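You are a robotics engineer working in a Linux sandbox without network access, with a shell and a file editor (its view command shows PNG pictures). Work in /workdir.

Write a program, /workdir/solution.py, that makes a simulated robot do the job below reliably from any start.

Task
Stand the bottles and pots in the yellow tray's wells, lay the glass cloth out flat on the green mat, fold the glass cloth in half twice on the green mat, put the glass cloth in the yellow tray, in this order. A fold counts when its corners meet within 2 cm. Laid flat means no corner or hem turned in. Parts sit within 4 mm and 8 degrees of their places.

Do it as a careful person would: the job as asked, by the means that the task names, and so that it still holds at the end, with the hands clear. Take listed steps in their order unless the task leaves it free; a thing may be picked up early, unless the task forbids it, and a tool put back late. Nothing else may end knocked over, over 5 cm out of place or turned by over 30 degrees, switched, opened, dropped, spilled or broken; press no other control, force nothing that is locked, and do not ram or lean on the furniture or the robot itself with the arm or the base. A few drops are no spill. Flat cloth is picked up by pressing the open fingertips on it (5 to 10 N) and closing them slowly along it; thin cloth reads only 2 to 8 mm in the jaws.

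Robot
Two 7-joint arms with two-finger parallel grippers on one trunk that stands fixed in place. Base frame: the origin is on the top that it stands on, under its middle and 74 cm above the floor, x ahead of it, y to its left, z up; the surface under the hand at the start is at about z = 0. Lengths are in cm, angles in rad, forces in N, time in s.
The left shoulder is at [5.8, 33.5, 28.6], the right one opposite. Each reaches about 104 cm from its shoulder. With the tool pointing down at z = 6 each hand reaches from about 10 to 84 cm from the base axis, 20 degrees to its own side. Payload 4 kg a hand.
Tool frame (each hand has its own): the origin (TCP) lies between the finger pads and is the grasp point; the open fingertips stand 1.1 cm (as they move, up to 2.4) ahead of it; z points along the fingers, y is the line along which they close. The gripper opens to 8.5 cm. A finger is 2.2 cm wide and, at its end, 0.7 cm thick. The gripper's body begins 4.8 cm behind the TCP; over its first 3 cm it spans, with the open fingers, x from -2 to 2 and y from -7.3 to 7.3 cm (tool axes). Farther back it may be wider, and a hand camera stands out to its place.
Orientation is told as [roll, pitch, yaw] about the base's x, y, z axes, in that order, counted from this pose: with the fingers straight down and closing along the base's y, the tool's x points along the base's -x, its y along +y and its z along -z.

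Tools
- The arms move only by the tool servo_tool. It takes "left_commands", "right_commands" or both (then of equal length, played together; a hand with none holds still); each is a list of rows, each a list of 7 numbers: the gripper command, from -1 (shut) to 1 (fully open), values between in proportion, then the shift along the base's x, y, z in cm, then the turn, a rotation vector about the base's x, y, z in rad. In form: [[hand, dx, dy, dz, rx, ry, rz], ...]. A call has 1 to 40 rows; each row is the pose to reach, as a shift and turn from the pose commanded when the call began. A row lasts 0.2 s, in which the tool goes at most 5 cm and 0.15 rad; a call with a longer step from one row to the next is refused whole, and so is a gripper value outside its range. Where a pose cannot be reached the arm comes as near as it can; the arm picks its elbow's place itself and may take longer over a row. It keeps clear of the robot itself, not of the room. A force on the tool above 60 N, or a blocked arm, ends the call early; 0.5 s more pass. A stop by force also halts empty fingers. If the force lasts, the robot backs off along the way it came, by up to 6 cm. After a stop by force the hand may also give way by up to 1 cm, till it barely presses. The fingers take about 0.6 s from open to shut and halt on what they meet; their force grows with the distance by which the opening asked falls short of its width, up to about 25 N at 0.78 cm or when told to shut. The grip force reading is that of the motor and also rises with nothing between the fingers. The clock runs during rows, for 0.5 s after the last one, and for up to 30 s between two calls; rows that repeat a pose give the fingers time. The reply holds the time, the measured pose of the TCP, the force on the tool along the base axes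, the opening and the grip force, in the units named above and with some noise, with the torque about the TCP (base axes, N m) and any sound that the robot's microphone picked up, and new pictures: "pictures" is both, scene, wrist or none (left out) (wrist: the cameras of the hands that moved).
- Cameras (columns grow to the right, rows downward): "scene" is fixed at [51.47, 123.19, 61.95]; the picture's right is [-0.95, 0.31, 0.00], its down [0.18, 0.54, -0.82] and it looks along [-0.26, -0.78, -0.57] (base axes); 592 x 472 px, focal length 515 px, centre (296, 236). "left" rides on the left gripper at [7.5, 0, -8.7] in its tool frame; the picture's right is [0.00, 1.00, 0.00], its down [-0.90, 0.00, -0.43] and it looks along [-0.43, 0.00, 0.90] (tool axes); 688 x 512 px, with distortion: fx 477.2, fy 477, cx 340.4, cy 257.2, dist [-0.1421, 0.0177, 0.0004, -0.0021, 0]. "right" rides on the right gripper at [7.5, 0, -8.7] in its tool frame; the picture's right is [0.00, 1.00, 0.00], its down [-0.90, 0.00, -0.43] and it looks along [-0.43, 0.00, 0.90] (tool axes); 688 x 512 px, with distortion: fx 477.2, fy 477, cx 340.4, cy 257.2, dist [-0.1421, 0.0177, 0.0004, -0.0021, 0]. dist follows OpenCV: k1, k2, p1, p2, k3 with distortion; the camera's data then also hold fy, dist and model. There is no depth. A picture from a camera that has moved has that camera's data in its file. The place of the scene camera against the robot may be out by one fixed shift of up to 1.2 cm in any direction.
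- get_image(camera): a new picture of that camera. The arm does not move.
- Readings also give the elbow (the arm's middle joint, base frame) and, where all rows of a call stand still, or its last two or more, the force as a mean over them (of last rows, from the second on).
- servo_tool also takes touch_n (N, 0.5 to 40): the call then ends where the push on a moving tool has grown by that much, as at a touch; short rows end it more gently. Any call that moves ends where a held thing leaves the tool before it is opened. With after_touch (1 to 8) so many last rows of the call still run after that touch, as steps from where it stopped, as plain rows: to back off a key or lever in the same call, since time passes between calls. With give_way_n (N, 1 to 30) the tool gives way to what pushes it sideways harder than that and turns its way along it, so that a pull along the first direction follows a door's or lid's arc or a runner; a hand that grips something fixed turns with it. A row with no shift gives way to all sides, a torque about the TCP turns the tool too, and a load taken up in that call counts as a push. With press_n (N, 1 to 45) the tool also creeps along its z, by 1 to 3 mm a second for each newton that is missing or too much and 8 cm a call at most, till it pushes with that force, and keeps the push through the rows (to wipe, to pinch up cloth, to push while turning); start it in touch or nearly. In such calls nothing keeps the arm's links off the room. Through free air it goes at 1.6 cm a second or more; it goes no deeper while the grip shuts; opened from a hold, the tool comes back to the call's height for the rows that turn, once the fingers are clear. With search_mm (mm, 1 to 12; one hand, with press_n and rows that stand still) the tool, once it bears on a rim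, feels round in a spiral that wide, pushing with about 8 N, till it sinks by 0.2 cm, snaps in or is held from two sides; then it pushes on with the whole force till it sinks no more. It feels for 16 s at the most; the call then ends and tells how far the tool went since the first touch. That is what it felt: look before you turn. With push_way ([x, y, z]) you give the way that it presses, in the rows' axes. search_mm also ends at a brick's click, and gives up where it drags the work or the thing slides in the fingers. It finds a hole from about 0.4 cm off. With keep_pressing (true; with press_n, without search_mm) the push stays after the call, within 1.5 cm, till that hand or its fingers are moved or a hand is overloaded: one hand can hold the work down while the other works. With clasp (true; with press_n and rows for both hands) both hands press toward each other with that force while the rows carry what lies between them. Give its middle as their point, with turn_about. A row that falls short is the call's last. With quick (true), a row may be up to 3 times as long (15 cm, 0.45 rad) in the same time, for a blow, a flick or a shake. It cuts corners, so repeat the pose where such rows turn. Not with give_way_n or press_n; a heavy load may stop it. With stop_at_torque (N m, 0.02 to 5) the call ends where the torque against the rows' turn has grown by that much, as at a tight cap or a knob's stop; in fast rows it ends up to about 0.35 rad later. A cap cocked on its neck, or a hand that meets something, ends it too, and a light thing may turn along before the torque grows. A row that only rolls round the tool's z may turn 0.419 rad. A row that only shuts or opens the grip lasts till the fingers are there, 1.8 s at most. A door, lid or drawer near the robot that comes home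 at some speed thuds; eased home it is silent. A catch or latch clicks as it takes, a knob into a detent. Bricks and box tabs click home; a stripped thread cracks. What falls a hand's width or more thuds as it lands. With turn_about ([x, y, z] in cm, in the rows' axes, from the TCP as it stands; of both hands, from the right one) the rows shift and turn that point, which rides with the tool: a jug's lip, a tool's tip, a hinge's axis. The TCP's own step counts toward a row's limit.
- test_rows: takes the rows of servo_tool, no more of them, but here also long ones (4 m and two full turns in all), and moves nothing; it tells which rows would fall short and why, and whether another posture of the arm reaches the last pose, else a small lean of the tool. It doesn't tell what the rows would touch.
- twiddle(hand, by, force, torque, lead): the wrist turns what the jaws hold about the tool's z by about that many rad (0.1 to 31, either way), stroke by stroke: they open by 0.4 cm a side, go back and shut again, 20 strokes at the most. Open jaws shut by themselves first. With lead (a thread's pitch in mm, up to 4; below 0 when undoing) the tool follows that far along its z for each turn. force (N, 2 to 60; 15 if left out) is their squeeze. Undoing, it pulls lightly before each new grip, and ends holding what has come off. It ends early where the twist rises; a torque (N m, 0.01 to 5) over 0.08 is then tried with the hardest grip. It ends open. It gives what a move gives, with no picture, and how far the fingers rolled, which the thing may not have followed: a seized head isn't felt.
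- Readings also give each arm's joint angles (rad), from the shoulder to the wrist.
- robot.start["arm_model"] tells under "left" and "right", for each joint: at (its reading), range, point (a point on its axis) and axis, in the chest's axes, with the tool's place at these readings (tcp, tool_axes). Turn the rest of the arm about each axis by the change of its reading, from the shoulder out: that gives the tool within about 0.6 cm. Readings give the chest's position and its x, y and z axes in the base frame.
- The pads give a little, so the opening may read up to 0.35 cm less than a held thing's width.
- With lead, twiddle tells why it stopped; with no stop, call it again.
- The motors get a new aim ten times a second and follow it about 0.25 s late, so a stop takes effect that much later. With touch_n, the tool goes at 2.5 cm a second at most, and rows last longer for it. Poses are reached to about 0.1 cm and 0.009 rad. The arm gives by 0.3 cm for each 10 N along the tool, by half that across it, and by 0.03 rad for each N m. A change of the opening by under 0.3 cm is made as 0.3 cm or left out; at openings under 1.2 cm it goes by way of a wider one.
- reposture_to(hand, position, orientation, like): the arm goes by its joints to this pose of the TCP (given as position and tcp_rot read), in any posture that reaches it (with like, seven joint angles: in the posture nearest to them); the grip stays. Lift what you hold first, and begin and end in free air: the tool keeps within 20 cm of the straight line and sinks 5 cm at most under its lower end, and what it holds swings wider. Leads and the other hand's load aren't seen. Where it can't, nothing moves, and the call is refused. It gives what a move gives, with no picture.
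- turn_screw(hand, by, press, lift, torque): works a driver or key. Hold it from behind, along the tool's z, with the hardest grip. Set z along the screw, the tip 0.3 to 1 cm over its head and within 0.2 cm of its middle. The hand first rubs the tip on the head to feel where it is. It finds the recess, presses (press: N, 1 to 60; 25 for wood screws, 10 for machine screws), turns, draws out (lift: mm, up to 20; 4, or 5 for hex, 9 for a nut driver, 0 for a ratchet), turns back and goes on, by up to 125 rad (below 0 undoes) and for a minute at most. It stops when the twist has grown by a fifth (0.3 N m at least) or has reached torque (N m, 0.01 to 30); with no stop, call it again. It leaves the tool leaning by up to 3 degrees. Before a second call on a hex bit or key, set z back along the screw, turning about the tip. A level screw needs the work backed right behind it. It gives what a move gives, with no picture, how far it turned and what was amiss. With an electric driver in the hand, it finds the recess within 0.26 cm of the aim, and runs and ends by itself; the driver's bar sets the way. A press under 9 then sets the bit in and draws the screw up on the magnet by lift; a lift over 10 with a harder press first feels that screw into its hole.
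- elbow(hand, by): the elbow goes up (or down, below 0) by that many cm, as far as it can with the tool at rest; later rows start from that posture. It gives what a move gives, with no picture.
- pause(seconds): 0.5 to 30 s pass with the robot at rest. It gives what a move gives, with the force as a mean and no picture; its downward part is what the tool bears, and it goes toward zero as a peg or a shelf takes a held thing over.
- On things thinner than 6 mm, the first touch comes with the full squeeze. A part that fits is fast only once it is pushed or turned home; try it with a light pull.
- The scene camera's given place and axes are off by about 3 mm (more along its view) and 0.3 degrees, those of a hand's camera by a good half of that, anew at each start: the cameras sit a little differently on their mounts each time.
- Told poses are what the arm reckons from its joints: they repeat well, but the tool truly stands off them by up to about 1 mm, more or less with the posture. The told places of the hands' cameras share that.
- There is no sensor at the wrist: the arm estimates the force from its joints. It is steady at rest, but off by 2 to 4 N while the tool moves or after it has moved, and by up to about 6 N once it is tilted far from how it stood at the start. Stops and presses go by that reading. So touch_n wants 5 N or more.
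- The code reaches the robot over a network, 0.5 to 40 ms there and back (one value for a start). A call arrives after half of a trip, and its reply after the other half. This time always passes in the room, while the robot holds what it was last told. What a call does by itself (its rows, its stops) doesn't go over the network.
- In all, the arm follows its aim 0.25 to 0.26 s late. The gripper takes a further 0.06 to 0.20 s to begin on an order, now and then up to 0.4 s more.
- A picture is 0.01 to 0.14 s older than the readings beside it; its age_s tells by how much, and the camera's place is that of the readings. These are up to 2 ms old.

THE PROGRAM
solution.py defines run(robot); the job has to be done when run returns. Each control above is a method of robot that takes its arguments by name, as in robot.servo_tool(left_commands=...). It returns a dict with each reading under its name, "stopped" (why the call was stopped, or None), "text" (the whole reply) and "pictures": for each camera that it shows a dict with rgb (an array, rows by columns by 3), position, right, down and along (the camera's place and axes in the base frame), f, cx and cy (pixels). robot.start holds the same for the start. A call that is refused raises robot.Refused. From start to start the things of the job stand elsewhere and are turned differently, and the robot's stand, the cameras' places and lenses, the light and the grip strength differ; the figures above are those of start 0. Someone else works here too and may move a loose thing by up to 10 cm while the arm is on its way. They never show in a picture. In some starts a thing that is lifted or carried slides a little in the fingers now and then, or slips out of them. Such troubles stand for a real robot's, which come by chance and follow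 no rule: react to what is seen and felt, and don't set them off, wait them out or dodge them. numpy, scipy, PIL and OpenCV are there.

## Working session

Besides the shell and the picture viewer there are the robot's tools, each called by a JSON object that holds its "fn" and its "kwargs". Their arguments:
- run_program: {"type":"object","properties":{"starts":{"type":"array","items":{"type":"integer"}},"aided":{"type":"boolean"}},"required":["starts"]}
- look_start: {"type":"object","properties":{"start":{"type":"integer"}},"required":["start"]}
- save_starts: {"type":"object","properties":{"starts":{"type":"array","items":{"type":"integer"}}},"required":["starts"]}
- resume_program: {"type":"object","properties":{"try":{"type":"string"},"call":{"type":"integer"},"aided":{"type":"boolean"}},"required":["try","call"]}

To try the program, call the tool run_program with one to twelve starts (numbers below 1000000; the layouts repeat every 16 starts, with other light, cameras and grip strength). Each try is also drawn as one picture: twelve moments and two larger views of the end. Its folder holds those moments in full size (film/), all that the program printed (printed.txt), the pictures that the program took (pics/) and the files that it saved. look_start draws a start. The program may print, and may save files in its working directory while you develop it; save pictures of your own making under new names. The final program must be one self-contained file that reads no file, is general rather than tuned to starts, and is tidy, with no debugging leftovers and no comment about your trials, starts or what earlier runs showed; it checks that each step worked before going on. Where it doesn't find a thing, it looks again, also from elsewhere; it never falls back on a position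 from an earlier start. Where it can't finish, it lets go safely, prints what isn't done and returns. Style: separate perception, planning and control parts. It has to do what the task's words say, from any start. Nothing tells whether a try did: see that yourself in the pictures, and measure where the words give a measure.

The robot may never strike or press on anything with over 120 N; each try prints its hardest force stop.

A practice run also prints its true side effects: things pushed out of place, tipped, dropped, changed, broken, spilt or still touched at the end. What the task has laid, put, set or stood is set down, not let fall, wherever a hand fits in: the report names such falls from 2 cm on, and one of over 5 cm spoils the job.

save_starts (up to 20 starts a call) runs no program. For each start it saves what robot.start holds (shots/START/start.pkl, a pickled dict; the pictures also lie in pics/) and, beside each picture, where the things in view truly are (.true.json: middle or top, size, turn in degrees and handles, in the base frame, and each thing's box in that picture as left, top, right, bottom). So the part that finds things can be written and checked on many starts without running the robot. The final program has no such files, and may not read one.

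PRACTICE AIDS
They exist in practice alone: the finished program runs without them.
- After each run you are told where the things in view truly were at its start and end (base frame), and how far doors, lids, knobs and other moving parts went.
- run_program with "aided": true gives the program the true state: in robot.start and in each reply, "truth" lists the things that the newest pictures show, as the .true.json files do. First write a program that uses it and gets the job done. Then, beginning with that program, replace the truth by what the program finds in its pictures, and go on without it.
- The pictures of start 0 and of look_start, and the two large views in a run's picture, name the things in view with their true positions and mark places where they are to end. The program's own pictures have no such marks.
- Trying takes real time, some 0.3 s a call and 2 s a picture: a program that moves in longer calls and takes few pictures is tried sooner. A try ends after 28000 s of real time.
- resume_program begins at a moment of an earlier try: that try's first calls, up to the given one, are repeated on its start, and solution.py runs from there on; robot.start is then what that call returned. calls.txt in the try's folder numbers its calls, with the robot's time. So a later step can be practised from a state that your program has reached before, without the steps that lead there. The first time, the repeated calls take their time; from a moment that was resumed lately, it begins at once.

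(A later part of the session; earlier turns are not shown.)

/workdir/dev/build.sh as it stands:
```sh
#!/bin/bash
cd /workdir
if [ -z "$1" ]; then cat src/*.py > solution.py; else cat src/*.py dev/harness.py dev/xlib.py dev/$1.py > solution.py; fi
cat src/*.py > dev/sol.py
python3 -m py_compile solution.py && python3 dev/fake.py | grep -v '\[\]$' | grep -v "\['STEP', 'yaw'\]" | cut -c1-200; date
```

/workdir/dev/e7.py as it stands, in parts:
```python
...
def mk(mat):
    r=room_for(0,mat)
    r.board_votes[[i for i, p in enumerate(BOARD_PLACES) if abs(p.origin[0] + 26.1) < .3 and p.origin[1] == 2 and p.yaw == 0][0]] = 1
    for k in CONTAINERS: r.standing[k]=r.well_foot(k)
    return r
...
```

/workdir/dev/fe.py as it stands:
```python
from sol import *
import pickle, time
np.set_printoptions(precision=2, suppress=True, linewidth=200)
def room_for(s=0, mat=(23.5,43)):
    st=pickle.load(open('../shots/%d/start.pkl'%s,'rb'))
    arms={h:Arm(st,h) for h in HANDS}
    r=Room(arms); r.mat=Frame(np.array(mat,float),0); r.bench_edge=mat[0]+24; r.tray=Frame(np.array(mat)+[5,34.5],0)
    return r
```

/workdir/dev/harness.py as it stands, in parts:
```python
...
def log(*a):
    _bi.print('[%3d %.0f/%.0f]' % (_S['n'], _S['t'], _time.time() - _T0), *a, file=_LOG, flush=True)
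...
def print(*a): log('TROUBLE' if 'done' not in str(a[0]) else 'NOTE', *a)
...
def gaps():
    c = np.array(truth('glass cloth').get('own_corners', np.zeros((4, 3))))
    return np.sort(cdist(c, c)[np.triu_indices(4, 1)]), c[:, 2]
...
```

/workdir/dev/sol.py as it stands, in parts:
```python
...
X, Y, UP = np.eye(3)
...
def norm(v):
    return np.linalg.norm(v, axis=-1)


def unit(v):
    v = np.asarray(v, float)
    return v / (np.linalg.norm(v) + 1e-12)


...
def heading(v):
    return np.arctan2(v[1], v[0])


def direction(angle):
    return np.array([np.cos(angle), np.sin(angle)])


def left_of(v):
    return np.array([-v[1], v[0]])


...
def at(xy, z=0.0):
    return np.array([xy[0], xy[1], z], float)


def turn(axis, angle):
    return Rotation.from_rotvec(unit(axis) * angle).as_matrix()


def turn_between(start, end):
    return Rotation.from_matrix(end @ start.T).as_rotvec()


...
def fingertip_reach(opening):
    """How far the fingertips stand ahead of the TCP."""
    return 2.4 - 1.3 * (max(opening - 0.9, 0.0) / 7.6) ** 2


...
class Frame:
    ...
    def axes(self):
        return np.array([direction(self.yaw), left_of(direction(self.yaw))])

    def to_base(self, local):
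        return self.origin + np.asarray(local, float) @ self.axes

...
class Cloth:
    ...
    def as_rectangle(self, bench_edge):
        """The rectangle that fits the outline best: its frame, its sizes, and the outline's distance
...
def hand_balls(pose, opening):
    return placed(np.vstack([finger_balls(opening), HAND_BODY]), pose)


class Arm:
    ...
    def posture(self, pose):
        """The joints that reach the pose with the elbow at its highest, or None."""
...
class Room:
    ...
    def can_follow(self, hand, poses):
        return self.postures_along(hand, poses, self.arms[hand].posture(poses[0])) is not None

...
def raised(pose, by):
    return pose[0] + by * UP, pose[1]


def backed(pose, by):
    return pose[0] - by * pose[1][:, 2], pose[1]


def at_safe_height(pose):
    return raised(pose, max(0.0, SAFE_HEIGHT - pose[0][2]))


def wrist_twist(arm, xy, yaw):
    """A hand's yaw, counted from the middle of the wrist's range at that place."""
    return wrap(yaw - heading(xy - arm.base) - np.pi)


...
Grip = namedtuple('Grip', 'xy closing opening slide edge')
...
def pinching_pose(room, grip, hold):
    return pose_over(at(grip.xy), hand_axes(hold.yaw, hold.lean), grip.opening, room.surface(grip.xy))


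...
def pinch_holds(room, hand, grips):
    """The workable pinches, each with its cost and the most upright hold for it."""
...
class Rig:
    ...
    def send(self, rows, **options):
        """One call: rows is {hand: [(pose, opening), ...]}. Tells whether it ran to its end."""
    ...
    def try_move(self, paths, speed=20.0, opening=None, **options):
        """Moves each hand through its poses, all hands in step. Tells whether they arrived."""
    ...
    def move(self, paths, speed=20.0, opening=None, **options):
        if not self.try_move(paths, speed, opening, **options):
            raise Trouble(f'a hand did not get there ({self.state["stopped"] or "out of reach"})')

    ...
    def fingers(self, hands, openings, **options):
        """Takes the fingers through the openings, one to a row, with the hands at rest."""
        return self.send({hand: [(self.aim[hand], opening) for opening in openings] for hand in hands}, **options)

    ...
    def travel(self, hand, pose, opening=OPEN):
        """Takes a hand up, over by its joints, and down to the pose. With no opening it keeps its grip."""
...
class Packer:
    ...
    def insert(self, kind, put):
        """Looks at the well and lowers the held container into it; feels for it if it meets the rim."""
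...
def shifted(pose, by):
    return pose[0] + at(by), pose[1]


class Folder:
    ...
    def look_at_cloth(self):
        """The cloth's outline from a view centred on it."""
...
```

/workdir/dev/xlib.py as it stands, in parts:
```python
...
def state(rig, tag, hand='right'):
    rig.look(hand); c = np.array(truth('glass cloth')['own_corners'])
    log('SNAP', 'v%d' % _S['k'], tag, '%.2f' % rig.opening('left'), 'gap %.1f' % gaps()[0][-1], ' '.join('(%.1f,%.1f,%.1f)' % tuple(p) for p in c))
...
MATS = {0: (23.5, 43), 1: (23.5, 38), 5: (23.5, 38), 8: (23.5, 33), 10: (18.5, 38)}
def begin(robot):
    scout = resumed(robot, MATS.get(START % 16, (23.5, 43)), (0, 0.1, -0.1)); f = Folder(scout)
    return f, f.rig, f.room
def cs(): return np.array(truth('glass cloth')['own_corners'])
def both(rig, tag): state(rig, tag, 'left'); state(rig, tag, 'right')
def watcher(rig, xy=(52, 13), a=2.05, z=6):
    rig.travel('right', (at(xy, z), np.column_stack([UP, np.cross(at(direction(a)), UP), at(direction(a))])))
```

View /tmp/m.png

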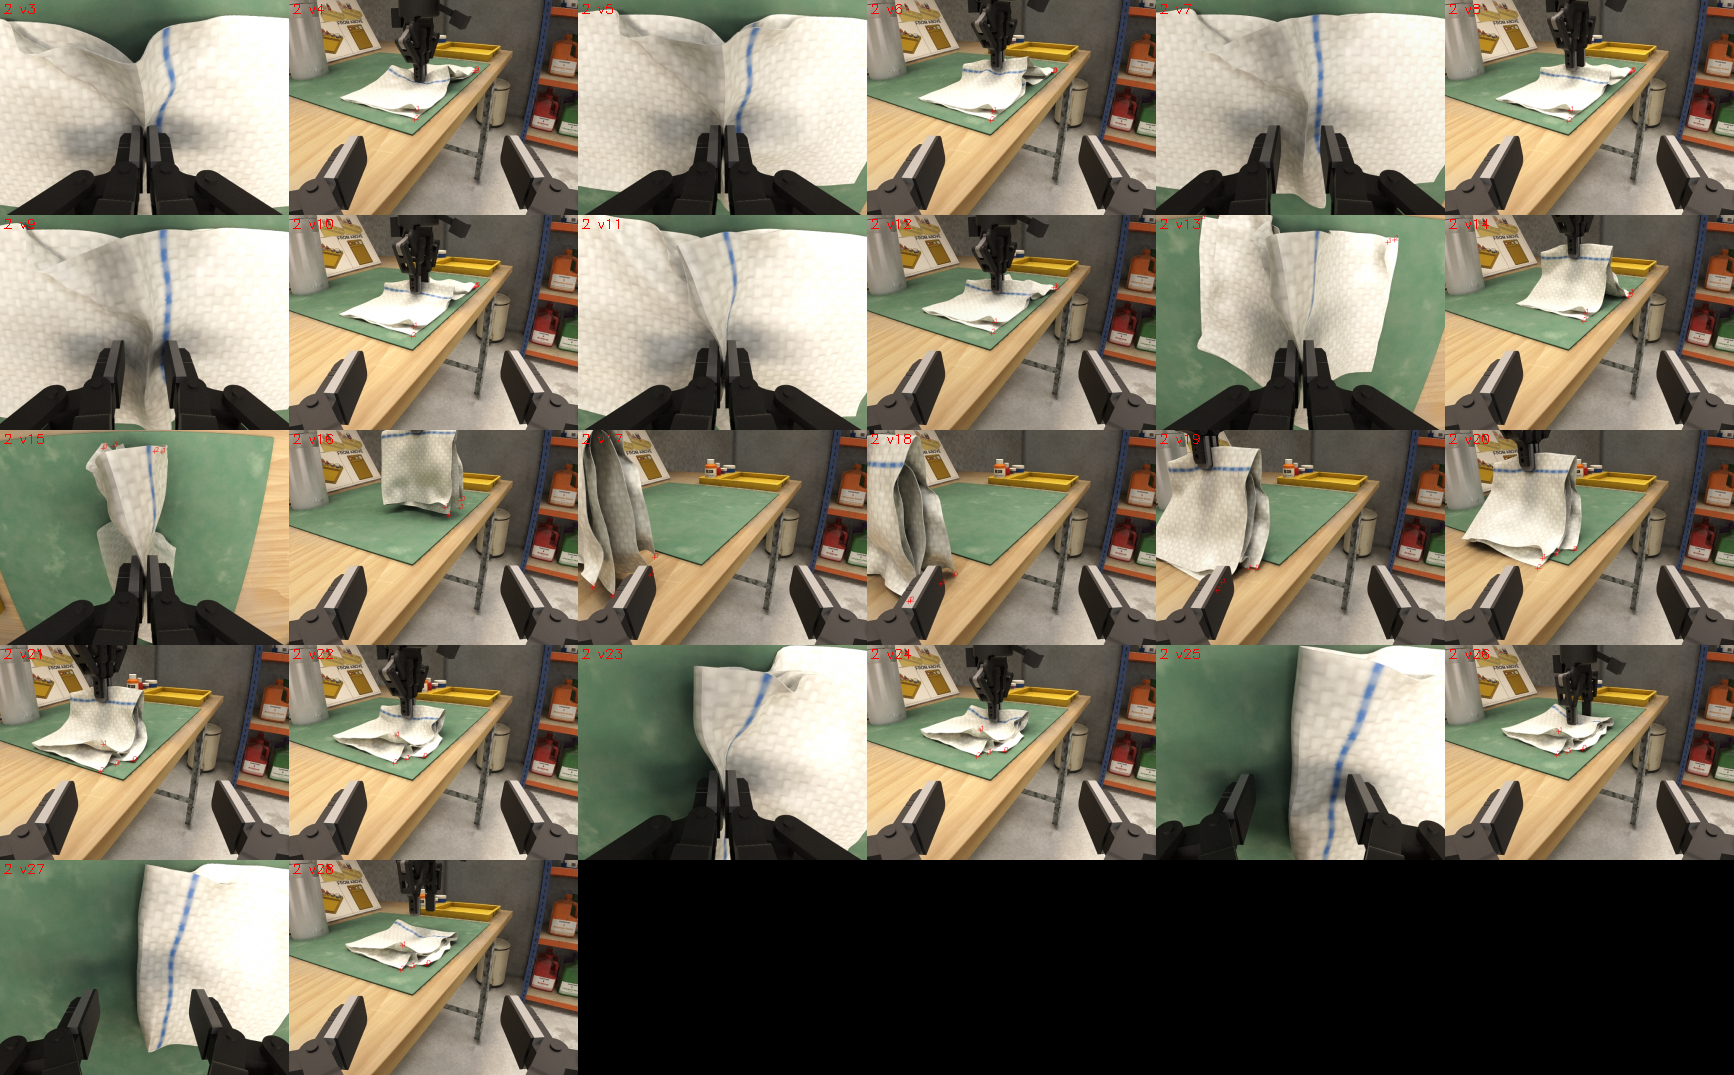

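```bash
cd /workdir; cat >> dev/xlib.py <<'E'
def aimed(u, elevation, side=1):
    """fingers along heading u and down by elevation; camera to the left (side 1) or right of u"""
    z = at(direction(u) * np.cos(elevation), -np.sin(elevation)); x = side * at(left_of(direction(u)))
    return np.column_stack([x, np.cross(z, x), z])
def tips_at(spot, axes, opening=0.0): return np.asarray(spot, float) - fingertip_reach(opening) * axes[:, 2], axes
def slerp(a, b, s): return Rotation.from_rotvec(s * turn_between(a, b)).as_matrix() @ a
def swivel(f, pivot, press_at, closing, angle, opening=6.0, force=4):
    rig, room = f.rig, f.room
    _, grip, hold = min(pinch_holds(room, 'left', [Grip(press_at, closing, opening, 0.0, None)]), key=lambda o: o[0] + abs(wrist_twist(room.arms['left'], press_at, o[2].yaw + angle / 2)) * 0.1)
    down = pinching_pose(room, grip, hold)
    rig.travel('left', raised(down, 4), opening); rig.try_move({'left': [raised(down, 0.6)]}, speed=5, touch_n=8)
    p, a = rig.aim['left']; c = at(pivot, p[2])
    rig.send({'left': [((c + turn(UP, s * angle) @ (p - c), turn(UP, s * angle) @ a), opening) for s in np.r_[0, 0, 0, np.linspace(0, 1, 14), 1]]}, press_n=force, push_way=[0, 0, -1])
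    rig.move({'left': [raised(rig.aim['left'], 5)]}, speed=8)
E
cat > dev/x13.py <<'E'
def run(robot):
    try: strip_tests(robot)
    except Exception: log(_tb.format_exc())
def strip_tests(robot):
    f, rig, room = begin(robot); f.folds = 1; f.expected = np.array([35., 39.])
    cloth = f.look_at_cloth(); shape = cloth.as_rectangle(room.bench_edge); F = shape.frame
    swivel(f, F.to_base((0, 5)), F.to_base((0.5, -7)), F.axes[1], 0.5)
    f.expected = np.array([36., 39.]); cloth = f.look_at_cloth(); state(rig, 'turned', 'left')
    C = cs(); near = C[np.argsort(C[:, 1])[:2]].mean(0)[:2]; far = C[np.argsort(C[:, 1])[2:]].mean(0)[:2]
    along = unit(far - near); across = left_of(along); u = heading(along) + 0.35; depth = 3.0
    root = near + 1.3 * across + depth * direction(u)
    log('GAPS root', root, near, far, u)
    watcher(rig, (30, 8), 1.25, 9)
    for side in (1, -1):
        A = aimed(u, 0.55, side); spot = at(root, 0.3)
        end_root = root + 2 * ((near + far) / 2 - root) @ along * along
        u2 = 2 * heading(across) - u; B = aimed(u2, 1.0, -side)
        L = norm(end_root - root)
        keys = [(0.03, 1.5), (0.12, 5), (0.3, 10), (0.5, 13), (0.7, 10.5), (0.88, 5.5), (0.97, 2.5), (1, 1.3)]
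        path = [tips_at(at(root + s * (end_root - root), z), slerp(A, B, s)) for s, z in keys]
        ok = room.can_follow('left', [at_safe_height(backed(tips_at(spot, A), 6)), backed(tips_at(spot, A), 6), tips_at(spot, A)] + path)
        log('GAPS side', side, ok)
        if ok: break
    grab = tips_at(spot, A)
    before = shifted(grab, -5 * direction(u))
    rig.travel('left', raised(before, 5), 6.0); rig.move({'left': [before]}, speed=8, touch_n=10); state(rig, 'before', 'left')
    rig.move({'left': [grab]}, speed=4, touch_n=10); state(rig, 'in', 'left')
    rig.fingers(['left'], [4, 2, 1, 0, 0, 0]); both(rig, 'shut')
    for (s, z), pose in zip(keys, path):
        rig.move({'left': [pose]}, speed=8)
        if s > 0.2: both(rig, 's%.2f' % s)
    rig.fingers(['left'], [1.2, 2.4, 2.4]); both(rig, 'opened')
    rig.move({'left': [shifted(raised(rig.aim['left'], 0.7), -4 * direction(u2))]}, speed=5); rig.move({'left': [raised(rig.aim['left'], 8)]}, speed=8); both(rig, 'free'); log('GAPS', gaps())
E
dev/build.sh x13; cd dev; cat > /tmp/t.py <<'E'
import sys; sys.path.insert(0,'/workdir/dev')
from e7 import *
exec(open('xlib.py').read().split("def aimed")[1].split("def swivel")[0].join(["def aimed",""]))
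room=mk(MATS[0]); near=np.array([52.,30]); along=direction(2.07); far=near+31*along
across = left_of(along); u = heading(along) + 0.35; depth = 3.0
root = near + 1.3 * across + depth * direction(u)
for e in (0.4,0.55,0.7):
  for side in (1, -1):
        A = aimed(u, e, side); spot = at(root, 0.3)
        end_root = root + 2 * ((near + far) / 2 - root) @ along * along
        u2 = 2 * heading(across) - u; B = aimed(u2, 1.0, -side)
        keys = [(0.03, 1.5), (0.12, 5), (0.3, 10), (0.5, 13), (0.7, 10.5), (0.88, 5.5), (0.97, 2.5), (1, 1.3)]
        path = [tips_at(at(root + s * (end_root - root), z), slerp(A, B, s)) for s, z in keys]
        P=[at_safe_height(backed(tips_at(spot, A), 6)), backed(tips_at(spot, A), 6), tips_at(spot, A)] + path
        print(e,side,root,room.can_follow('left',P),[None if room.arms['left'].posture(p) is None else room.arms['left'].posture(p)[4:].round(1).tolist() for p in P[::2]])
        b=hand_balls(tips_at(spot,A),6); print((np.maximum(b[:,2],b[:,0]-47.5)-b[:,3]).min(), [round((hand_balls(p,0)[:,2]-hand_balls(p,0)[:,3]).min(),1) for p in path])
E
python3 /tmp/t.py
```

```text
unused: ['do_cloth', 'filmed', 'scene', 'side_camera', 'tb', 'variant']
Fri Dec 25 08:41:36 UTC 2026
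0.4 1 [48.61 31.36] False [None, None, [0.4, 1.8, 2.0], [0.2, 1.2, 2.6], [-0.4, 0.9, -2.3], [-0.5, 1.0, -2.0]]
1.8693905101560688 [np.float64(-1.4), np.float64(3.6), np.float64(9.5), np.float64(12.7), np.float64(10.3), np.float64(5.2), np.float64(2.2), np.float64(1.0)]
0.4 -1 [48.61 31.36] False [None, None, [0.4, 1.8, -1.1], [0.2, 1.2, -0.5], [-0.4, 0.9, 0.8], [-0.5, 1.0, 1.1]]
1.8693905101560688 [np.float64(-1.4), np.float64(3.6), np.float64(9.5), np.float64(12.7), np.float64(10.3), np.float64(5.2), np.float64(2.2), np.float64(1.0)]
0.55 1 [48.61 31.36] False [None, [0.4, 1.9, 1.9], [0.4, 1.6, 2.0], [0.2, 1.1, 2.7], [-0.4, 0.9, -2.3], [-0.5, 1.0, -2.0]]
2.1588649870319996 [np.float64(0.1), np.float64(4.5), np.float64(9.6), np.float64(12.7), np.float64(10.3), np.float64(5.2), np.float64(2.2), np.float64(1.0)]
0.55 -1 [48.61 31.36] False [None, [0.4, 1.9, -1.2], [0.4, 1.6, -1.1], [0.2, 1.1, -0.5], [-0.4, 0.9, 0.8], [-0.5, 1.0, 1.1]]
2.1588649870319996 [np.float64(0.1), np.float64(4.5), np.float64(9.6), np.float64(12.7), np.float64(10.3), np.float64(5.2), np.float64(2.2), np.float64(1.0)]
0.7 1 [48.61 31.36] False [None, [0.3, 1.7, 1.9], [0.3, 1.5, 2.0], [0.1, 1.0, 2.8], [-0.4, 0.9, -2.3], [-0.5, 1.0, -2.0]]
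2.4042122947240214 [np.float64(1.0), np.float64(4.6), np.float64(9.7), np.float64(12.8), np.float64(10.3), np.float64(5.2), np.float64(2.2), np.float64(1.0)]
0.7 -1 [48.61 31.36] False [None, [0.3, 1.7, -1.2], [0.3, 1.5, -1.1], [0.1, 1.0, -0.4], [-0.4, 0.9, 0.8], [-0.5, 1.0, 1.1]]
2.4042122947240214 [np.float64(1.0), np.float64(4.6), np.float64(9.7), np.float64(12.8), np.float64(10.3), np.float64(5.2), np.float64(2.2), np.float64(1.0)]
```

```bash
cd /workdir; wc -l src/*.py dev/*.py; cat dev/build.sh; cat dev/x13.py; cat dev/xlib.py
```

```text
    71 src/10_head.py
   114 src/20_geometry.py
   319 src/30_perception.py
   107 src/35_cloth_perception.py
   308 src/40_planning.py
   326 src/50_cloth_planning.py
   154 src/60_control.py
   262 src/70_job_containers.py
   191 src/80_job_cloth.py
    32 src/90_run.py
   145 dev/base0.py
   125 dev/cloth0.py
     5 dev/cs.py
    24 dev/e1.py
     9 dev/e10.py
    39 dev/e2.py
    33 dev/e3.py
    17 dev/e4.py
    31 dev/e5.py
    13 dev/e6.py
    24 dev/e7.py
    16 dev/e8.py
     8 dev/e9.py
     5 dev/ed.py
    23 dev/ev_cal.py
    25 dev/ev_mount.py
    26 dev/ev_stand.py
    16 dev/fake.py
     8 dev/fe.py
     9 dev/fl.py
   143 dev/harness.py
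    70 dev/kin0.py
    23 dev/lg.py
    14 dev/mont.py
    14 dev/pc.py
    23 dev/pp.py
    15 dev/pv.py
    18 dev/show.py
    16 dev/snaps.py
  1884 dev/sol.py
    17 dev/sv.py
    35 dev/t_all1.py
    22 dev/t_bottles.py
     1 dev/t_full.py
    54 dev/t_lay1.py
    46 dev/t_pin1.py
    38 dev/t_pin2.py
    19 dev/t_var.py
    48 dev/util.py
    51 dev/view0.py
    46 dev/x0.py
    23 dev/x1.py
    18 dev/x10.py
    22 dev/x11.py
    30 dev/x12.py
    33 dev/x13.py
    11 dev/x2.py
    10 dev/x3.py
    30 dev/x4.py
    24 dev/x5.py
    31 dev/x6.py
    57 dev/x7.py
    28 dev/x8.py
    22 dev/x9.py
    61 dev/xlib.py
  5482 total
#!/bin/bash
cd /workdir
if [ -z "$1" ]; then cat src/*.py > solution.py; else cat src/*.py dev/harness.py dev/xlib.py dev/$1.py > solution.py; fi
cat src/*.py > dev/sol.py
python3 -m py_compile solution.py && python3 dev/fake.py | grep -v '\[\]$' | grep -v "\['STEP', 'yaw'\]" | cut -c1-200; date
def run(robot):
    try: strip_tests(robot)
    except Exception: log(_tb.format_exc())
def strip_tests(robot):
    f, rig, room = begin(robot); f.folds = 1; f.expected = np.array([35., 39.])
    cloth = f.look_at_cloth(); shape = cloth.as_rectangle(room.bench_edge); F = shape.frame
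    swivel(f, F.to_base((0, 5)), F.to_base((0.5, -7)), F.axes[1], 0.5)
    f.expected = np.array([36., 39.]); cloth = f.look_at_cloth(); state(rig, 'turned', 'left')
    C = cs(); near = C[np.argsort(C[:, 1])[:2]].mean(0)[:2]; far = C[np.argsort(C[:, 1])[2:]].mean(0)[:2]
    along = unit(far - near); across = left_of(along); u = heading(along) + 0.35; depth = 3.0
    root = near + 1.3 * across + depth * direction(u)
    log('GAPS root', root, near, far, u)
    watcher(rig, (30, 8), 1.25, 9)
    for side in (1, -1):
        A = aimed(u, 0.55, side); spot = at(root, 0.3)
        end_root = root + 2 * ((near + far) / 2 - root) @ along * along
        u2 = 2 * heading(across) - u; B = aimed(u2, 1.0, -side)
        L = norm(end_root - root)
        keys = [(0.03, 1.5), (0.12, 5), (0.3, 10), (0.5, 13), (0.7, 10.5), (0.88, 5.5), (0.97, 2.5), (1, 1.3)]
        path = [tips_at(at(root + s * (end_root - root), z), slerp(A, B, s)) for s, z in keys]
        ok = room.can_follow('left', [at_safe_height(backed(tips_at(spot, A), 6)), backed(tips_at(spot, A), 6), tips_at(spot, A)] + path)
        log('GAPS side', side, ok)
        if ok: break
    grab = tips_at(spot, A)
    before = shifted(grab, -5 * direction(u))
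    rig.travel('left', raised(before, 5), 6.0); rig.move({'left': [before]}, speed=8, touch_n=10); state(rig, 'before', 'left')
    rig.move({'left': [grab]}, speed=4, touch_n=10); state(rig, 'in', 'left')
    rig.fingers(['left'], [4, 2, 1, 0, 0, 0]); both(rig, 'shut')
    for (s, z), pose in zip(keys, path):
        rig.move({'left': [pose]}, speed=8)
        if s > 0.2: both(rig, 's%.2f' % s)
    rig.fingers(['left'], [1.2, 2.4, 2.4]); both(rig, 'opened')
    rig.move({'left': [shifted(raised(rig.aim['left'], 0.7), -4 * direction(u2))]}, speed=5); rig.move({'left': [raised(rig.aim['left'], 8)]}, speed=8); both(rig, 'free'); log('GAPS', gaps())
def corners(rig, tag='', hand='left'):
    rig.look(hand)
    c = np.array(truth('glass cloth')['own_corners'])
    log('SNAP', 'v%d' % _S['k'], tag or '-', rig.opening(hand), ' '.join('(%.1f,%.1f,%.1f)' % tuple(p) for p in c))
    return c
def scene(rig, tag):
    cv2.imwrite('scene_%s.png' % tag, rig.robot.get_image(camera='scene')['pictures']['scene']['rgb'][..., ::-1])
def do_cloth(folder, n):
    for k in range(n):
        try:
            if folder.advance(): log('DONE'); return
        except Trouble as e:
            log('TROUBLE', e)
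    folder.look_at_cloth()
def variant(n, name='q'):
    import random
    try:
        p = '/workdir/dev/queue_' + name
        k = len(open(p).read()); open(p, 'a').write('x'); log('NOTE queue', k)
    except Exception as e:
        k = random.SystemRandom().randrange(n); log('NOTE random', k, e)
    return k % n
def side_camera(rig, xy=(36, 5), yaw=np.pi / 2, z=12):
    axes = np.column_stack([UP, np.cross(at(direction(yaw)), UP), at(direction(yaw))])
    rig.travel('right', (at(xy, z), axes))
def state(rig, tag, hand='right'):
    rig.look(hand); c = np.array(truth('glass cloth')['own_corners'])
    log('SNAP', 'v%d' % _S['k'], tag, '%.2f' % rig.opening('left'), 'gap %.1f' % gaps()[0][-1], ' '.join('(%.1f,%.1f,%.1f)' % tuple(p) for p in c))
def filmed(f, every):
    follow = f.follow
    def g(paths, speed):
        n = len(next(iter(paths.values())))
        marks = sorted(set([int(round(s * n)) for s in every] + [0, n]))
        for a, b in zip(marks, marks[1:]):
            follow({h: p[a:b] for h, p in paths.items()}, speed); state(f.rig, 'way%d' % b)
    f.follow = g
def tb(rig, tag, T, hand='right'):
    rig.look(hand); c = np.array(truth('glass cloth')['own_corners']); B = [i for i in range(4) if i not in T]
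    log('SNAP', 'v%d' % _S['k'], tag, 'gap %.1f' % gaps()[0][-1], 'T-B', c[T].mean(0) - c[B].mean(0), 'pairs %.1f %.1f' % (norm(c[T[0]] - c[T[1]]), norm(c[B[0]] - c[B[1]])), ' '.join('(%.1f,%.1f,%.1f)' % tuple(p) for p in c))
MATS = {0: (23.5, 43), 1: (23.5, 38), 5: (23.5, 38), 8: (23.5, 33), 10: (18.5, 38)}
def begin(robot):
    scout = resumed(robot, MATS.get(START % 16, (23.5, 43)), (0, 0.1, -0.1)); f = Folder(scout)
    return f, f.rig, f.room
def cs(): return np.array(truth('glass cloth')['own_corners'])
def both(rig, tag): state(rig, tag, 'left'); state(rig, tag, 'right')
def watcher(rig, xy=(52, 13), a=2.05, z=6):
    rig.travel('right', (at(xy, z), np.column_stack([UP, np.cross(at(direction(a)), UP), at(direction(a))])))
def aimed(u, elevation, side=1):
    """fingers along heading u and down by elevation; camera to the left (side 1) or right of u"""
    z = at(direction(u) * np.cos(elevation), -np.sin(elevation)); x = side * at(left_of(direction(u)))
    return np.column_stack([x, np.cross(z, x), z])
def tips_at(spot, axes, opening=0.0): return np.asarray(spot, float) - fingertip_reach(opening) * axes[:, 2], axes
def slerp(a, b, s): return Rotation.from_rotvec(s * turn_between(a, b)).as_matrix() @ a
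def swivel(f, pivot, press_at, closing, angle, opening=6.0, force=4):
    rig, room = f.rig, f.room
    _, grip, hold = min(pinch_holds(room, 'left', [Grip(press_at, closing, opening, 0.0, None)]), key=lambda o: o[0] + abs(wrist_twist(room.arms['left'], press_at, o[2].yaw + angle / 2)) * 0.1)
    down = pinching_pose(room, grip, hold)
    rig.travel('left', raised(down, 4), opening); rig.try_move({'left': [raised(down, 0.6)]}, speed=5, touch_n=8)
    p, a = rig.aim['left']; c = at(pivot, p[2])
    rig.send({'left': [((c + turn(UP, s * angle) @ (p - c), turn(UP, s * angle) @ a), opening) for s in np.r_[0, 0, 0, np.linspace(0, 1, 14), 1]]}, press_n=force, push_way=[0, 0, -1])
    rig.move({'left': [raised(rig.aim['left'], 5)]}, speed=8)
```

```bash
cd /workdir; cat src/10_head.py src/20_geometry.py; cat dev/harness.py
```

```text
"""Packs the hull repair kit.

The bottles and pots go into the yellow tray's wells; the glass cloth is spread on the green mat,
folded in half twice and laid in the tray.

Parts: the kit's measures, geometry, perception, planning, control, and the job that joins them.
Lengths are in cm, angles in rad, places in the robot's base frame. A pose is (position, axes).
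"""
from collections import namedtuple
from dataclasses import dataclass
from itertools import product

import cv2
import numpy as np
from scipy.ndimage import gaussian_filter1d
from scipy.optimize import least_squares
from scipy.spatial.distance import cdist
from scipy.spatial.transform import Rotation

# ======================================================================================
# The kit and the hands
# ======================================================================================

HANDS = ('left', 'right')
OPEN = 8.5
FINGER_HALF_WIDTH = 1.1
FINGER_END = 0.7
CAMERA_MOUNT = np.array([7.5, 0.0, -8.7])
CAMERA_PITCH = np.arctan2(0.43, 0.903)

MAT_SIDE = 41.6
MAT_TOP = 0.3
CLOTH_SIDE = 31.2

# The instruction board leans back behind the mat.
BOARD_WIDTH, BOARD_HEIGHT, BOARD_SLOPE = 42.0, 26.5, 0.94

# The tray's own x runs from its wells toward its recess.
TRAY_SIZE = np.array([28.8, 21.6])
TRAY_TOP = 2.4
TRAY_FLOOR = 0.4
RECESS_AT = np.array([3.6, 0.0])
RECESS_SIDE = 19.6


@dataclass(frozen=True)
class Container:
    name: str
    radius: float        # of the body
    shoulder: float      # height at which the body ends
    cap_radius: float
    height: float
    grip_height: float   # where the pads take it
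    grip_width: float
    hue: tuple           # log(red / green) and log(blue / green) of the body, less those of white
    well_at: tuple       # in the tray's own frame
    well_radius: float


CONTAINERS = (
    Container('resin bottle', 2.1, 6.0, 1.3, 8.2, 4.4, 4.2, (0.74, -1.13), (-10.8, -7.9), 2.25),
    Container('hardener bottle', 1.3, 4.8, 0.9, 6.5, 3.6, 2.6, (1.38, -0.32), (-10.8, -3.0), 1.45),
    Container('pigment pot', 1.6, 3.1, 1.7, 4.1, 3.6, 3.4, (0.52, 0.8), (-10.8, 1.5), 1.75),
    Container('gel coat pot', 2.5, 3.6, 2.6, 4.7, 3.9, 5.2, (-0.45, 0.68), (-10.8, 7.3), 2.65),
)


class Trouble(Exception):
    """A step did not work out; the caller looks again and tries anew."""


# ======================================================================================
# Geometry
# ======================================================================================

X, Y, UP = np.eye(3)
FINGERS_DOWN = np.diag([-1.0, 1.0, -1.0])


def norm(v):
    return np.linalg.norm(v, axis=-1)


def unit(v):
    v = np.asarray(v, float)
    return v / (np.linalg.norm(v) + 1e-12)


def wrap(angle):
    return (angle + np.pi) % (2 * np.pi) - np.pi


def heading(v):
    return np.arctan2(v[1], v[0])


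def direction(angle):
    return np.array([np.cos(angle), np.sin(angle)])


def left_of(v):
    return np.array([-v[1], v[0]])


def cross2(a, b):
    return a[..., 0] * b[..., 1] - a[..., 1] * b[..., 0]


def at(xy, z=0.0):
    return np.array([xy[0], xy[1], z], float)


def turn(axis, angle):
    return Rotation.from_rotvec(unit(axis) * angle).as_matrix()


def turn_between(start, end):
    return Rotation.from_matrix(end @ start.T).as_rotvec()


def nearest_rotation(matrix):
    u, _, vt = np.linalg.svd(matrix)
    return u @ vt


def hand_axes(yaw, lean=0.0):
    """Fingers down, closing across the heading yaw. The camera is on the side opposite to that
    heading; a positive lean swings the fingertips toward the camera's side."""
    return turn(UP, yaw) @ turn(Y, lean) @ FINGERS_DOWN


def fingertip_reach(opening):
    """How far the fingertips stand ahead of the TCP."""
    return 2.4 - 1.3 * (max(opening - 0.9, 0.0) / 7.6) ** 2


def camera_over(xy, height, yaw, slant):
    """The tool's pose from which its camera sees xy in mid picture, slant away from the vertical."""
    axes = hand_axes(yaw, CAMERA_PITCH - slant)
    eye = at(xy - direction(yaw) * height * np.tan(slant), height)
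    return eye - axes @ CAMERA_MOUNT, axes


@dataclass
class Frame:
    """A place and a heading on the bench."""
    origin: np.ndarray
    yaw: float

    @property
    def axes(self):
        return np.array([direction(self.yaw), left_of(direction(self.yaw))])

    def to_base(self, local):
        return self.origin + np.asarray(local, float) @ self.axes

    def to_local(self, xy):
        return (np.asarray(xy, float)[..., :2] - self.origin) @ self.axes.T


def box_distance(local, half):
    """Signed distance from a box with the given half sizes."""
    d = np.abs(local) - half
    return norm(np.maximum(d, 0)) + np.minimum(d.max(-1), 0)


def segment_distance(points, a, b):
    a, b = np.asarray(a, float), np.asarray(b, float)
    t = np.clip((points - a) @ (b - a) / ((b - a) @ (b - a) + 1e-12), 0, 1)
    return norm(points - a - t[..., None] * (b - a))


def fit_line(points):
    """A point on the best line, its direction from first to last point, and the worst misfit."""
    centre = points.mean(0)
    along = np.linalg.svd(points - centre, full_matrices=False)[2][0]
    if along @ (points[-1] - points[0]) < 0:
        along = -along
    return centre, along, np.abs(cross2(points - centre, along)).max()


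def lines_meet(p, d, q, e):
    return p + d * cross2(q - p, e) / (cross2(d, e) + 1e-9)



# ---------------------------------------------------------------- development harness
import builtins as _bi, time as _time, traceback as _tb, pickle as _pk
np.set_printoptions(precision=2, suppress=True, linewidth=200)
_LOG = open('log.txt', 'a'); _T0 = _time.time(); _S = {'t': 0, 'n': 0, 'truth': {}, 'k': 0}
def log(*a):
    _bi.print('[%3d %.0f/%.0f]' % (_S['n'], _S['t'], _time.time() - _T0), *a, file=_LOG, flush=True)
_ARM = {'left': {'at': [-0.42132, 0.4482, 0.39008, 1.32279, -0.16773, 1.40237, -2.33717], 'range': [[-3.05433, 3.05433], [-2.19911, 2.19911], [-3.05433, 3.05433], [0.03491, 2.53073], [-3.05433, 3.05433], [-2.04204, 2.04204], [-3.05433, 3.05433]], 'point': [[6.0, 33.0, -12.83], [5.78, 33.49, 0.0], [13.84, 37.8, 18.96], [22.6, 41.08, 37.82], [37.29, 55.44, 34.23], [44.55, 62.95, 32.46], [44.56, 62.94, 15.71]], 'axis': [[0.0, 0.0, -1.0], [-0.409, 0.9125, 0.0], [0.3954, 0.1772, 0.9012], [-0.6909, 0.7039, 0.1648], [0.6837, 0.7103, -0.1672], [-0.7204, 0.6935, 0.0002], [0.0001, 0.0004, -1.0]], 'slides': [False, False, False, False, False, False, False], 'tcp': [44.56, 62.95, 1.51], 'tool_axes': [[-1.0, 0.0001, -0.0001], [0.0001, 1.0, 0.0004], [0.0001, 0.0004, -1.0]]}, 'right': {'at': [0.8861, 0.40108, 0.05637, 1.23325, -0.02129, 1.50639, 2.30872], 'range': [[-3.05433, 3.05433], [-2.19911, 2.19911], [-3.05433, 3.05433], [0.03491, 2.53073], [-3.05433, 3.05433], [-2.04204, 2.04204], [-3.05433, 3.05433]], 'point': [[6.0, -33.0, -12.83], [6.42, -33.34, 0.0], [12.11, -27.38, 19.37], [16.83, -20.59, 38.73], [30.35, -4.77, 37.4], [37.45, 3.06, 36.73], [37.47, 3.08, 19.99]], 'axis': [[0.0, 0.0, 1.0], [-0.7746, 0.6325, 0.0], [-0.2469, -0.3024, -0.9206], [-0.7405, 0.6717, -0.022],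 [-0.6715, -0.7383, 0.063], [-0.7398, 0.6728, -0.0008], [-0.0016, -0.0005, 1.0]], 'slides': [False, False, False, False, False, False, False], 'tcp': [37.49, 3.09, 5.78], 'tool_axes': [[-1.0, 0.0002, -0.0016], [0.0002, 1.0, 0.0005], [0.0016, 0.0005, -1.0]]}}
class Spy:
    def __init__(self, robot):
        self.r = robot; self.start = robot.start; self.Refused = robot.Refused
        self.note(robot.start)
        _S['key'] = round(truth('hardener bottle').get('centre', [0, 0])[1] * 10)
        self.resumed = robot.start.get('time', 0) > 1
        if 'arm_model' not in self.start: self.start = dict(self.start, arm_model=_ARM)
    def note(self, r):
        _S['t'] = r.get('time', _S['t'])
        if 'left_joint angles' in r: _S['joints'] = r['left_joint angles'], r['right_joint angles']
        if isinstance(r.get('truth'), list):
            for t in r['truth']:
                _S['truth'][t['name'] + ('_top' if 'top' in t else '')] = t
    def __getattr__(self, name):
        def call(**kw):
            try:
                r = getattr(self.r, name)(**kw)
            except self.r.Refused as e:
                log('REFUSED', name, e, kw if name != 'servo_tool' else '', _S.get('joints')); raise
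            if name != 'test_rows': _S['n'] += 1
            self.note(r)
            extra = [l for l in r['text'].split('\n') if any(w in l for w in ('reach', 'sound', 'heard', 'left the', 'search', 'felt', 'slid', 'slip'))]
            if r.get('stopped') or extra:
                log('  .', name, str(r.get('stopped'))[:95], ' | '.join(extra)[:200], r.get('left_position'), r.get('right_position'))
            return r
        return call
def truth(name):
    return _S['truth'].get(name, {})
def _short(v):
    if isinstance(v, Container): return v.name
    if isinstance(v, Frame): return 'F(%s %.3f)' % (v.origin, v.yaw)
    if isinstance(v, View): return 'view'
    if callable(v): return 'f'
    if isinstance(v, Cloth): return 'cloth'
    if isinstance(v, np.ndarray): return str(v) if v.size < 9 else 'arr'
    if isinstance(v, (float, np.floating)): return '%.2f' % v
    if isinstance(v, (tuple, list, set)): return '(' + ', '.join(_short(x) for x in list(v)[:6]) + ')'
    if isinstance(v, dict): return '{' + ', '.join('%s: %s' % (_short(k), _short(x)) for k, x in v.items()) + '}'
    return str(v)[:100]
def trace(owner, name, skip=0, after=None):
    f = owner[name] if isinstance(owner, dict) else getattr(owner, name)
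    def g(*a, **k):
        try:
            r = f(*a, **k)
        except Trouble as e:
            log(name, 'TROUBLE', e); raise
        log(name, _short(a[skip:]), '->', _short(r), after(a, r) if after else '')
        return r
    if isinstance(owner, dict): owner[name] = g
    else: setattr(owner, name, g)
_look = Rig.look
def _spy_look(self, hand, target=None):
    v = _look(self, hand, target)
    _S['k'] += 1; v.k = _S['k']
    ok, clear = cv2.imencode('.png', v.clear)
    ok, rgb = cv2.imencode('.png', v.rgb)
    _pk.dump(dict(rgb=rgb, clear=clear, axes=v.axes, eye=v.eye, focal=v.focal, centre=v.centre, dist=v.dist, mat_colour=self.mat_colour[hand], n=_S['n'], hand=hand,
                  truth=dict(_S['truth']), poses={h: self.pose(h) for h in HANDS}, openings={h: self.opening(h) for h in HANDS}, mat=self.room.mat and (self.room.mat.origin, self.room.mat.yaw), edge=self.room.bench_edge), open('v%03d.pkl' % v.k, 'wb'))
    return v
Rig.look = _spy_look
G = globals()
for n in ('find_mat', 'find_tray', 'mount_error_from'): trace(G, n, 1)
trace(G, 'plan_holds', 1)
for n in ('take', 'insert', 'put_aside', 'bring_out'):
    trace(Packer, n, 1, lambda a, r: (a[0].rig.opening('left'), a[0].rig.pose('left')[0], [(truth(k.name).get('centre'), truth(k.name).get('tilt')) for k in a if isinstance(k, Container)]))
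def cloth_truth():
    t = truth('glass cloth'); return (t.get('lies_open'), t.get('own_corners'))
trace(Folder, 'look_at_cloth', 1, lambda a, r: ('v%d' % _S['k'], int(r.area), len(r.corners), _short(tuple(r.as_rectangle(a[0].room.bench_edge))[:2] + tuple(r.as_rectangle(a[0].room.bench_edge))[3:]), cloth_truth()))
trace(Folder, 'look_closely', 3, lambda a, r: 'v%d' % _S['k'])
_plan_lay = plan_lay
def plan_lay(room, pickup, goals, descent):
    t = _time.time(); r = _plan_lay(room, pickup, goals, descent)
    log('PICKUP', pickup.name.replace(' ', '_'), bool(r), [g[0].xy for g in pickup.grips], r and _short(r[1]), '%.1fs' % (_time.time() - t))
    return r
def snap(rig, hand, tag):
    rig.look(hand)
    log('SNAP', 'v%d' % _S['k'], tag, rig.opening(hand), rig.pose(hand)[0], cloth_truth())
_perform = Folder.perform
def _spy_perform(self, plan, *a, **k):
    if plan: log('PERFORM', {h: (_short(p.grip.xy), _short(p.hold), _short(p.poses[-1][0]), _short(p.poses[-1][1][:2, 2])) for h, p in plan[0].items()})
    return _perform(self, plan, *a, **k)
Folder.perform = _spy_perform
_pinch = Folder.pinch
def _spy_pinch(self, parts):
    try: return _pinch(self, parts)
    finally:
        log('PINCH', [self.rig.opening(h) for h in parts])
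        if SNAPS:
            for h in parts: snap(self.rig, h, 'pinched-' + h[0])
Folder.pinch = _spy_pinch
_unpinch = Folder.unpinch
def _spy_unpinch(self, parts):
    if SNAPS:
        for h in parts: snap(self.rig, h, 'landed-' + h[0])
    _unpinch(self, parts)
Folder.unpinch = _spy_unpinch
_persist = persist
def print(*a): log('TROUBLE' if 'done' not in str(a[0]) else 'NOTE', *a)
def persist(step, recover, tries):
    if step.__qualname__.startswith('Folder'): log('BEGUN'); tries = CLOTH_TRIES
    return _persist(step, recover, tries)
CLOTH_TRIES = 40
_run = run
def run(robot):
    try: _run(Spy(robot))
    except Exception: log(_tb.format_exc())
trace(Scout, 'check_wells', 1, lambda a, r: (len(a[0].packed), [(truth(k.name).get('centre'), truth(k.name).get('tilt')) for k in CONTAINERS]))
def resumed(robot, mat, mount=(0, 0, 0)):
    spy = Spy(robot); scout = Scout(Rig(spy)); room = scout.room
    room.mat = Frame(np.array(mat, float), 0); room.bench_edge = mat[0] + 24; room.tray = Frame(np.array(mat) + [5, 34.5], 0)
    room.board_votes[[i for i, p in enumerate(BOARD_PLACES) if abs(p.origin[0] + 26.1) < .3 and p.origin[1] == 2 and p.yaw == 0][0]] = 1
    scout.packed = set(CONTAINERS)
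    for k in CONTAINERS: room.standing[k] = room.well_foot(k)
    scout.rig.mount_error['left'] = np.r_[mount, 0, 0, 0][:6]
    log('BEGUN')
    return scout

def gaps():
    c = np.array(truth('glass cloth').get('own_corners', np.zeros((4, 3))))
    return np.sort(cdist(c, c)[np.triu_indices(4, 1)]), c[:, 2]
_let_go = Folder.let_go
def _spy_let_go(self, hands):
    _let_go(self, hands)
    if SNAPS:
        for h in hands: snap(self.rig, h, 'risen-' + h[0])
Folder.let_go = _spy_let_go
SNAPS = False
trace(Folder, 'folds_seen', 9, lambda a, r: 'gaps %s z %s' % gaps())

_iron = Folder.iron
def _spy_iron(self, parts):
    log('IRON', {h: (_short(p.grip.xy), _short(p.hold)) for h, p in parts.items()}); _iron(self, parts)
Folder.iron = _spy_iron
import os as _os, re as _re
_m = _re.search(r'start(\d+)', _os.getcwd()); START = int(_m.group(1)) if _m else -1
```

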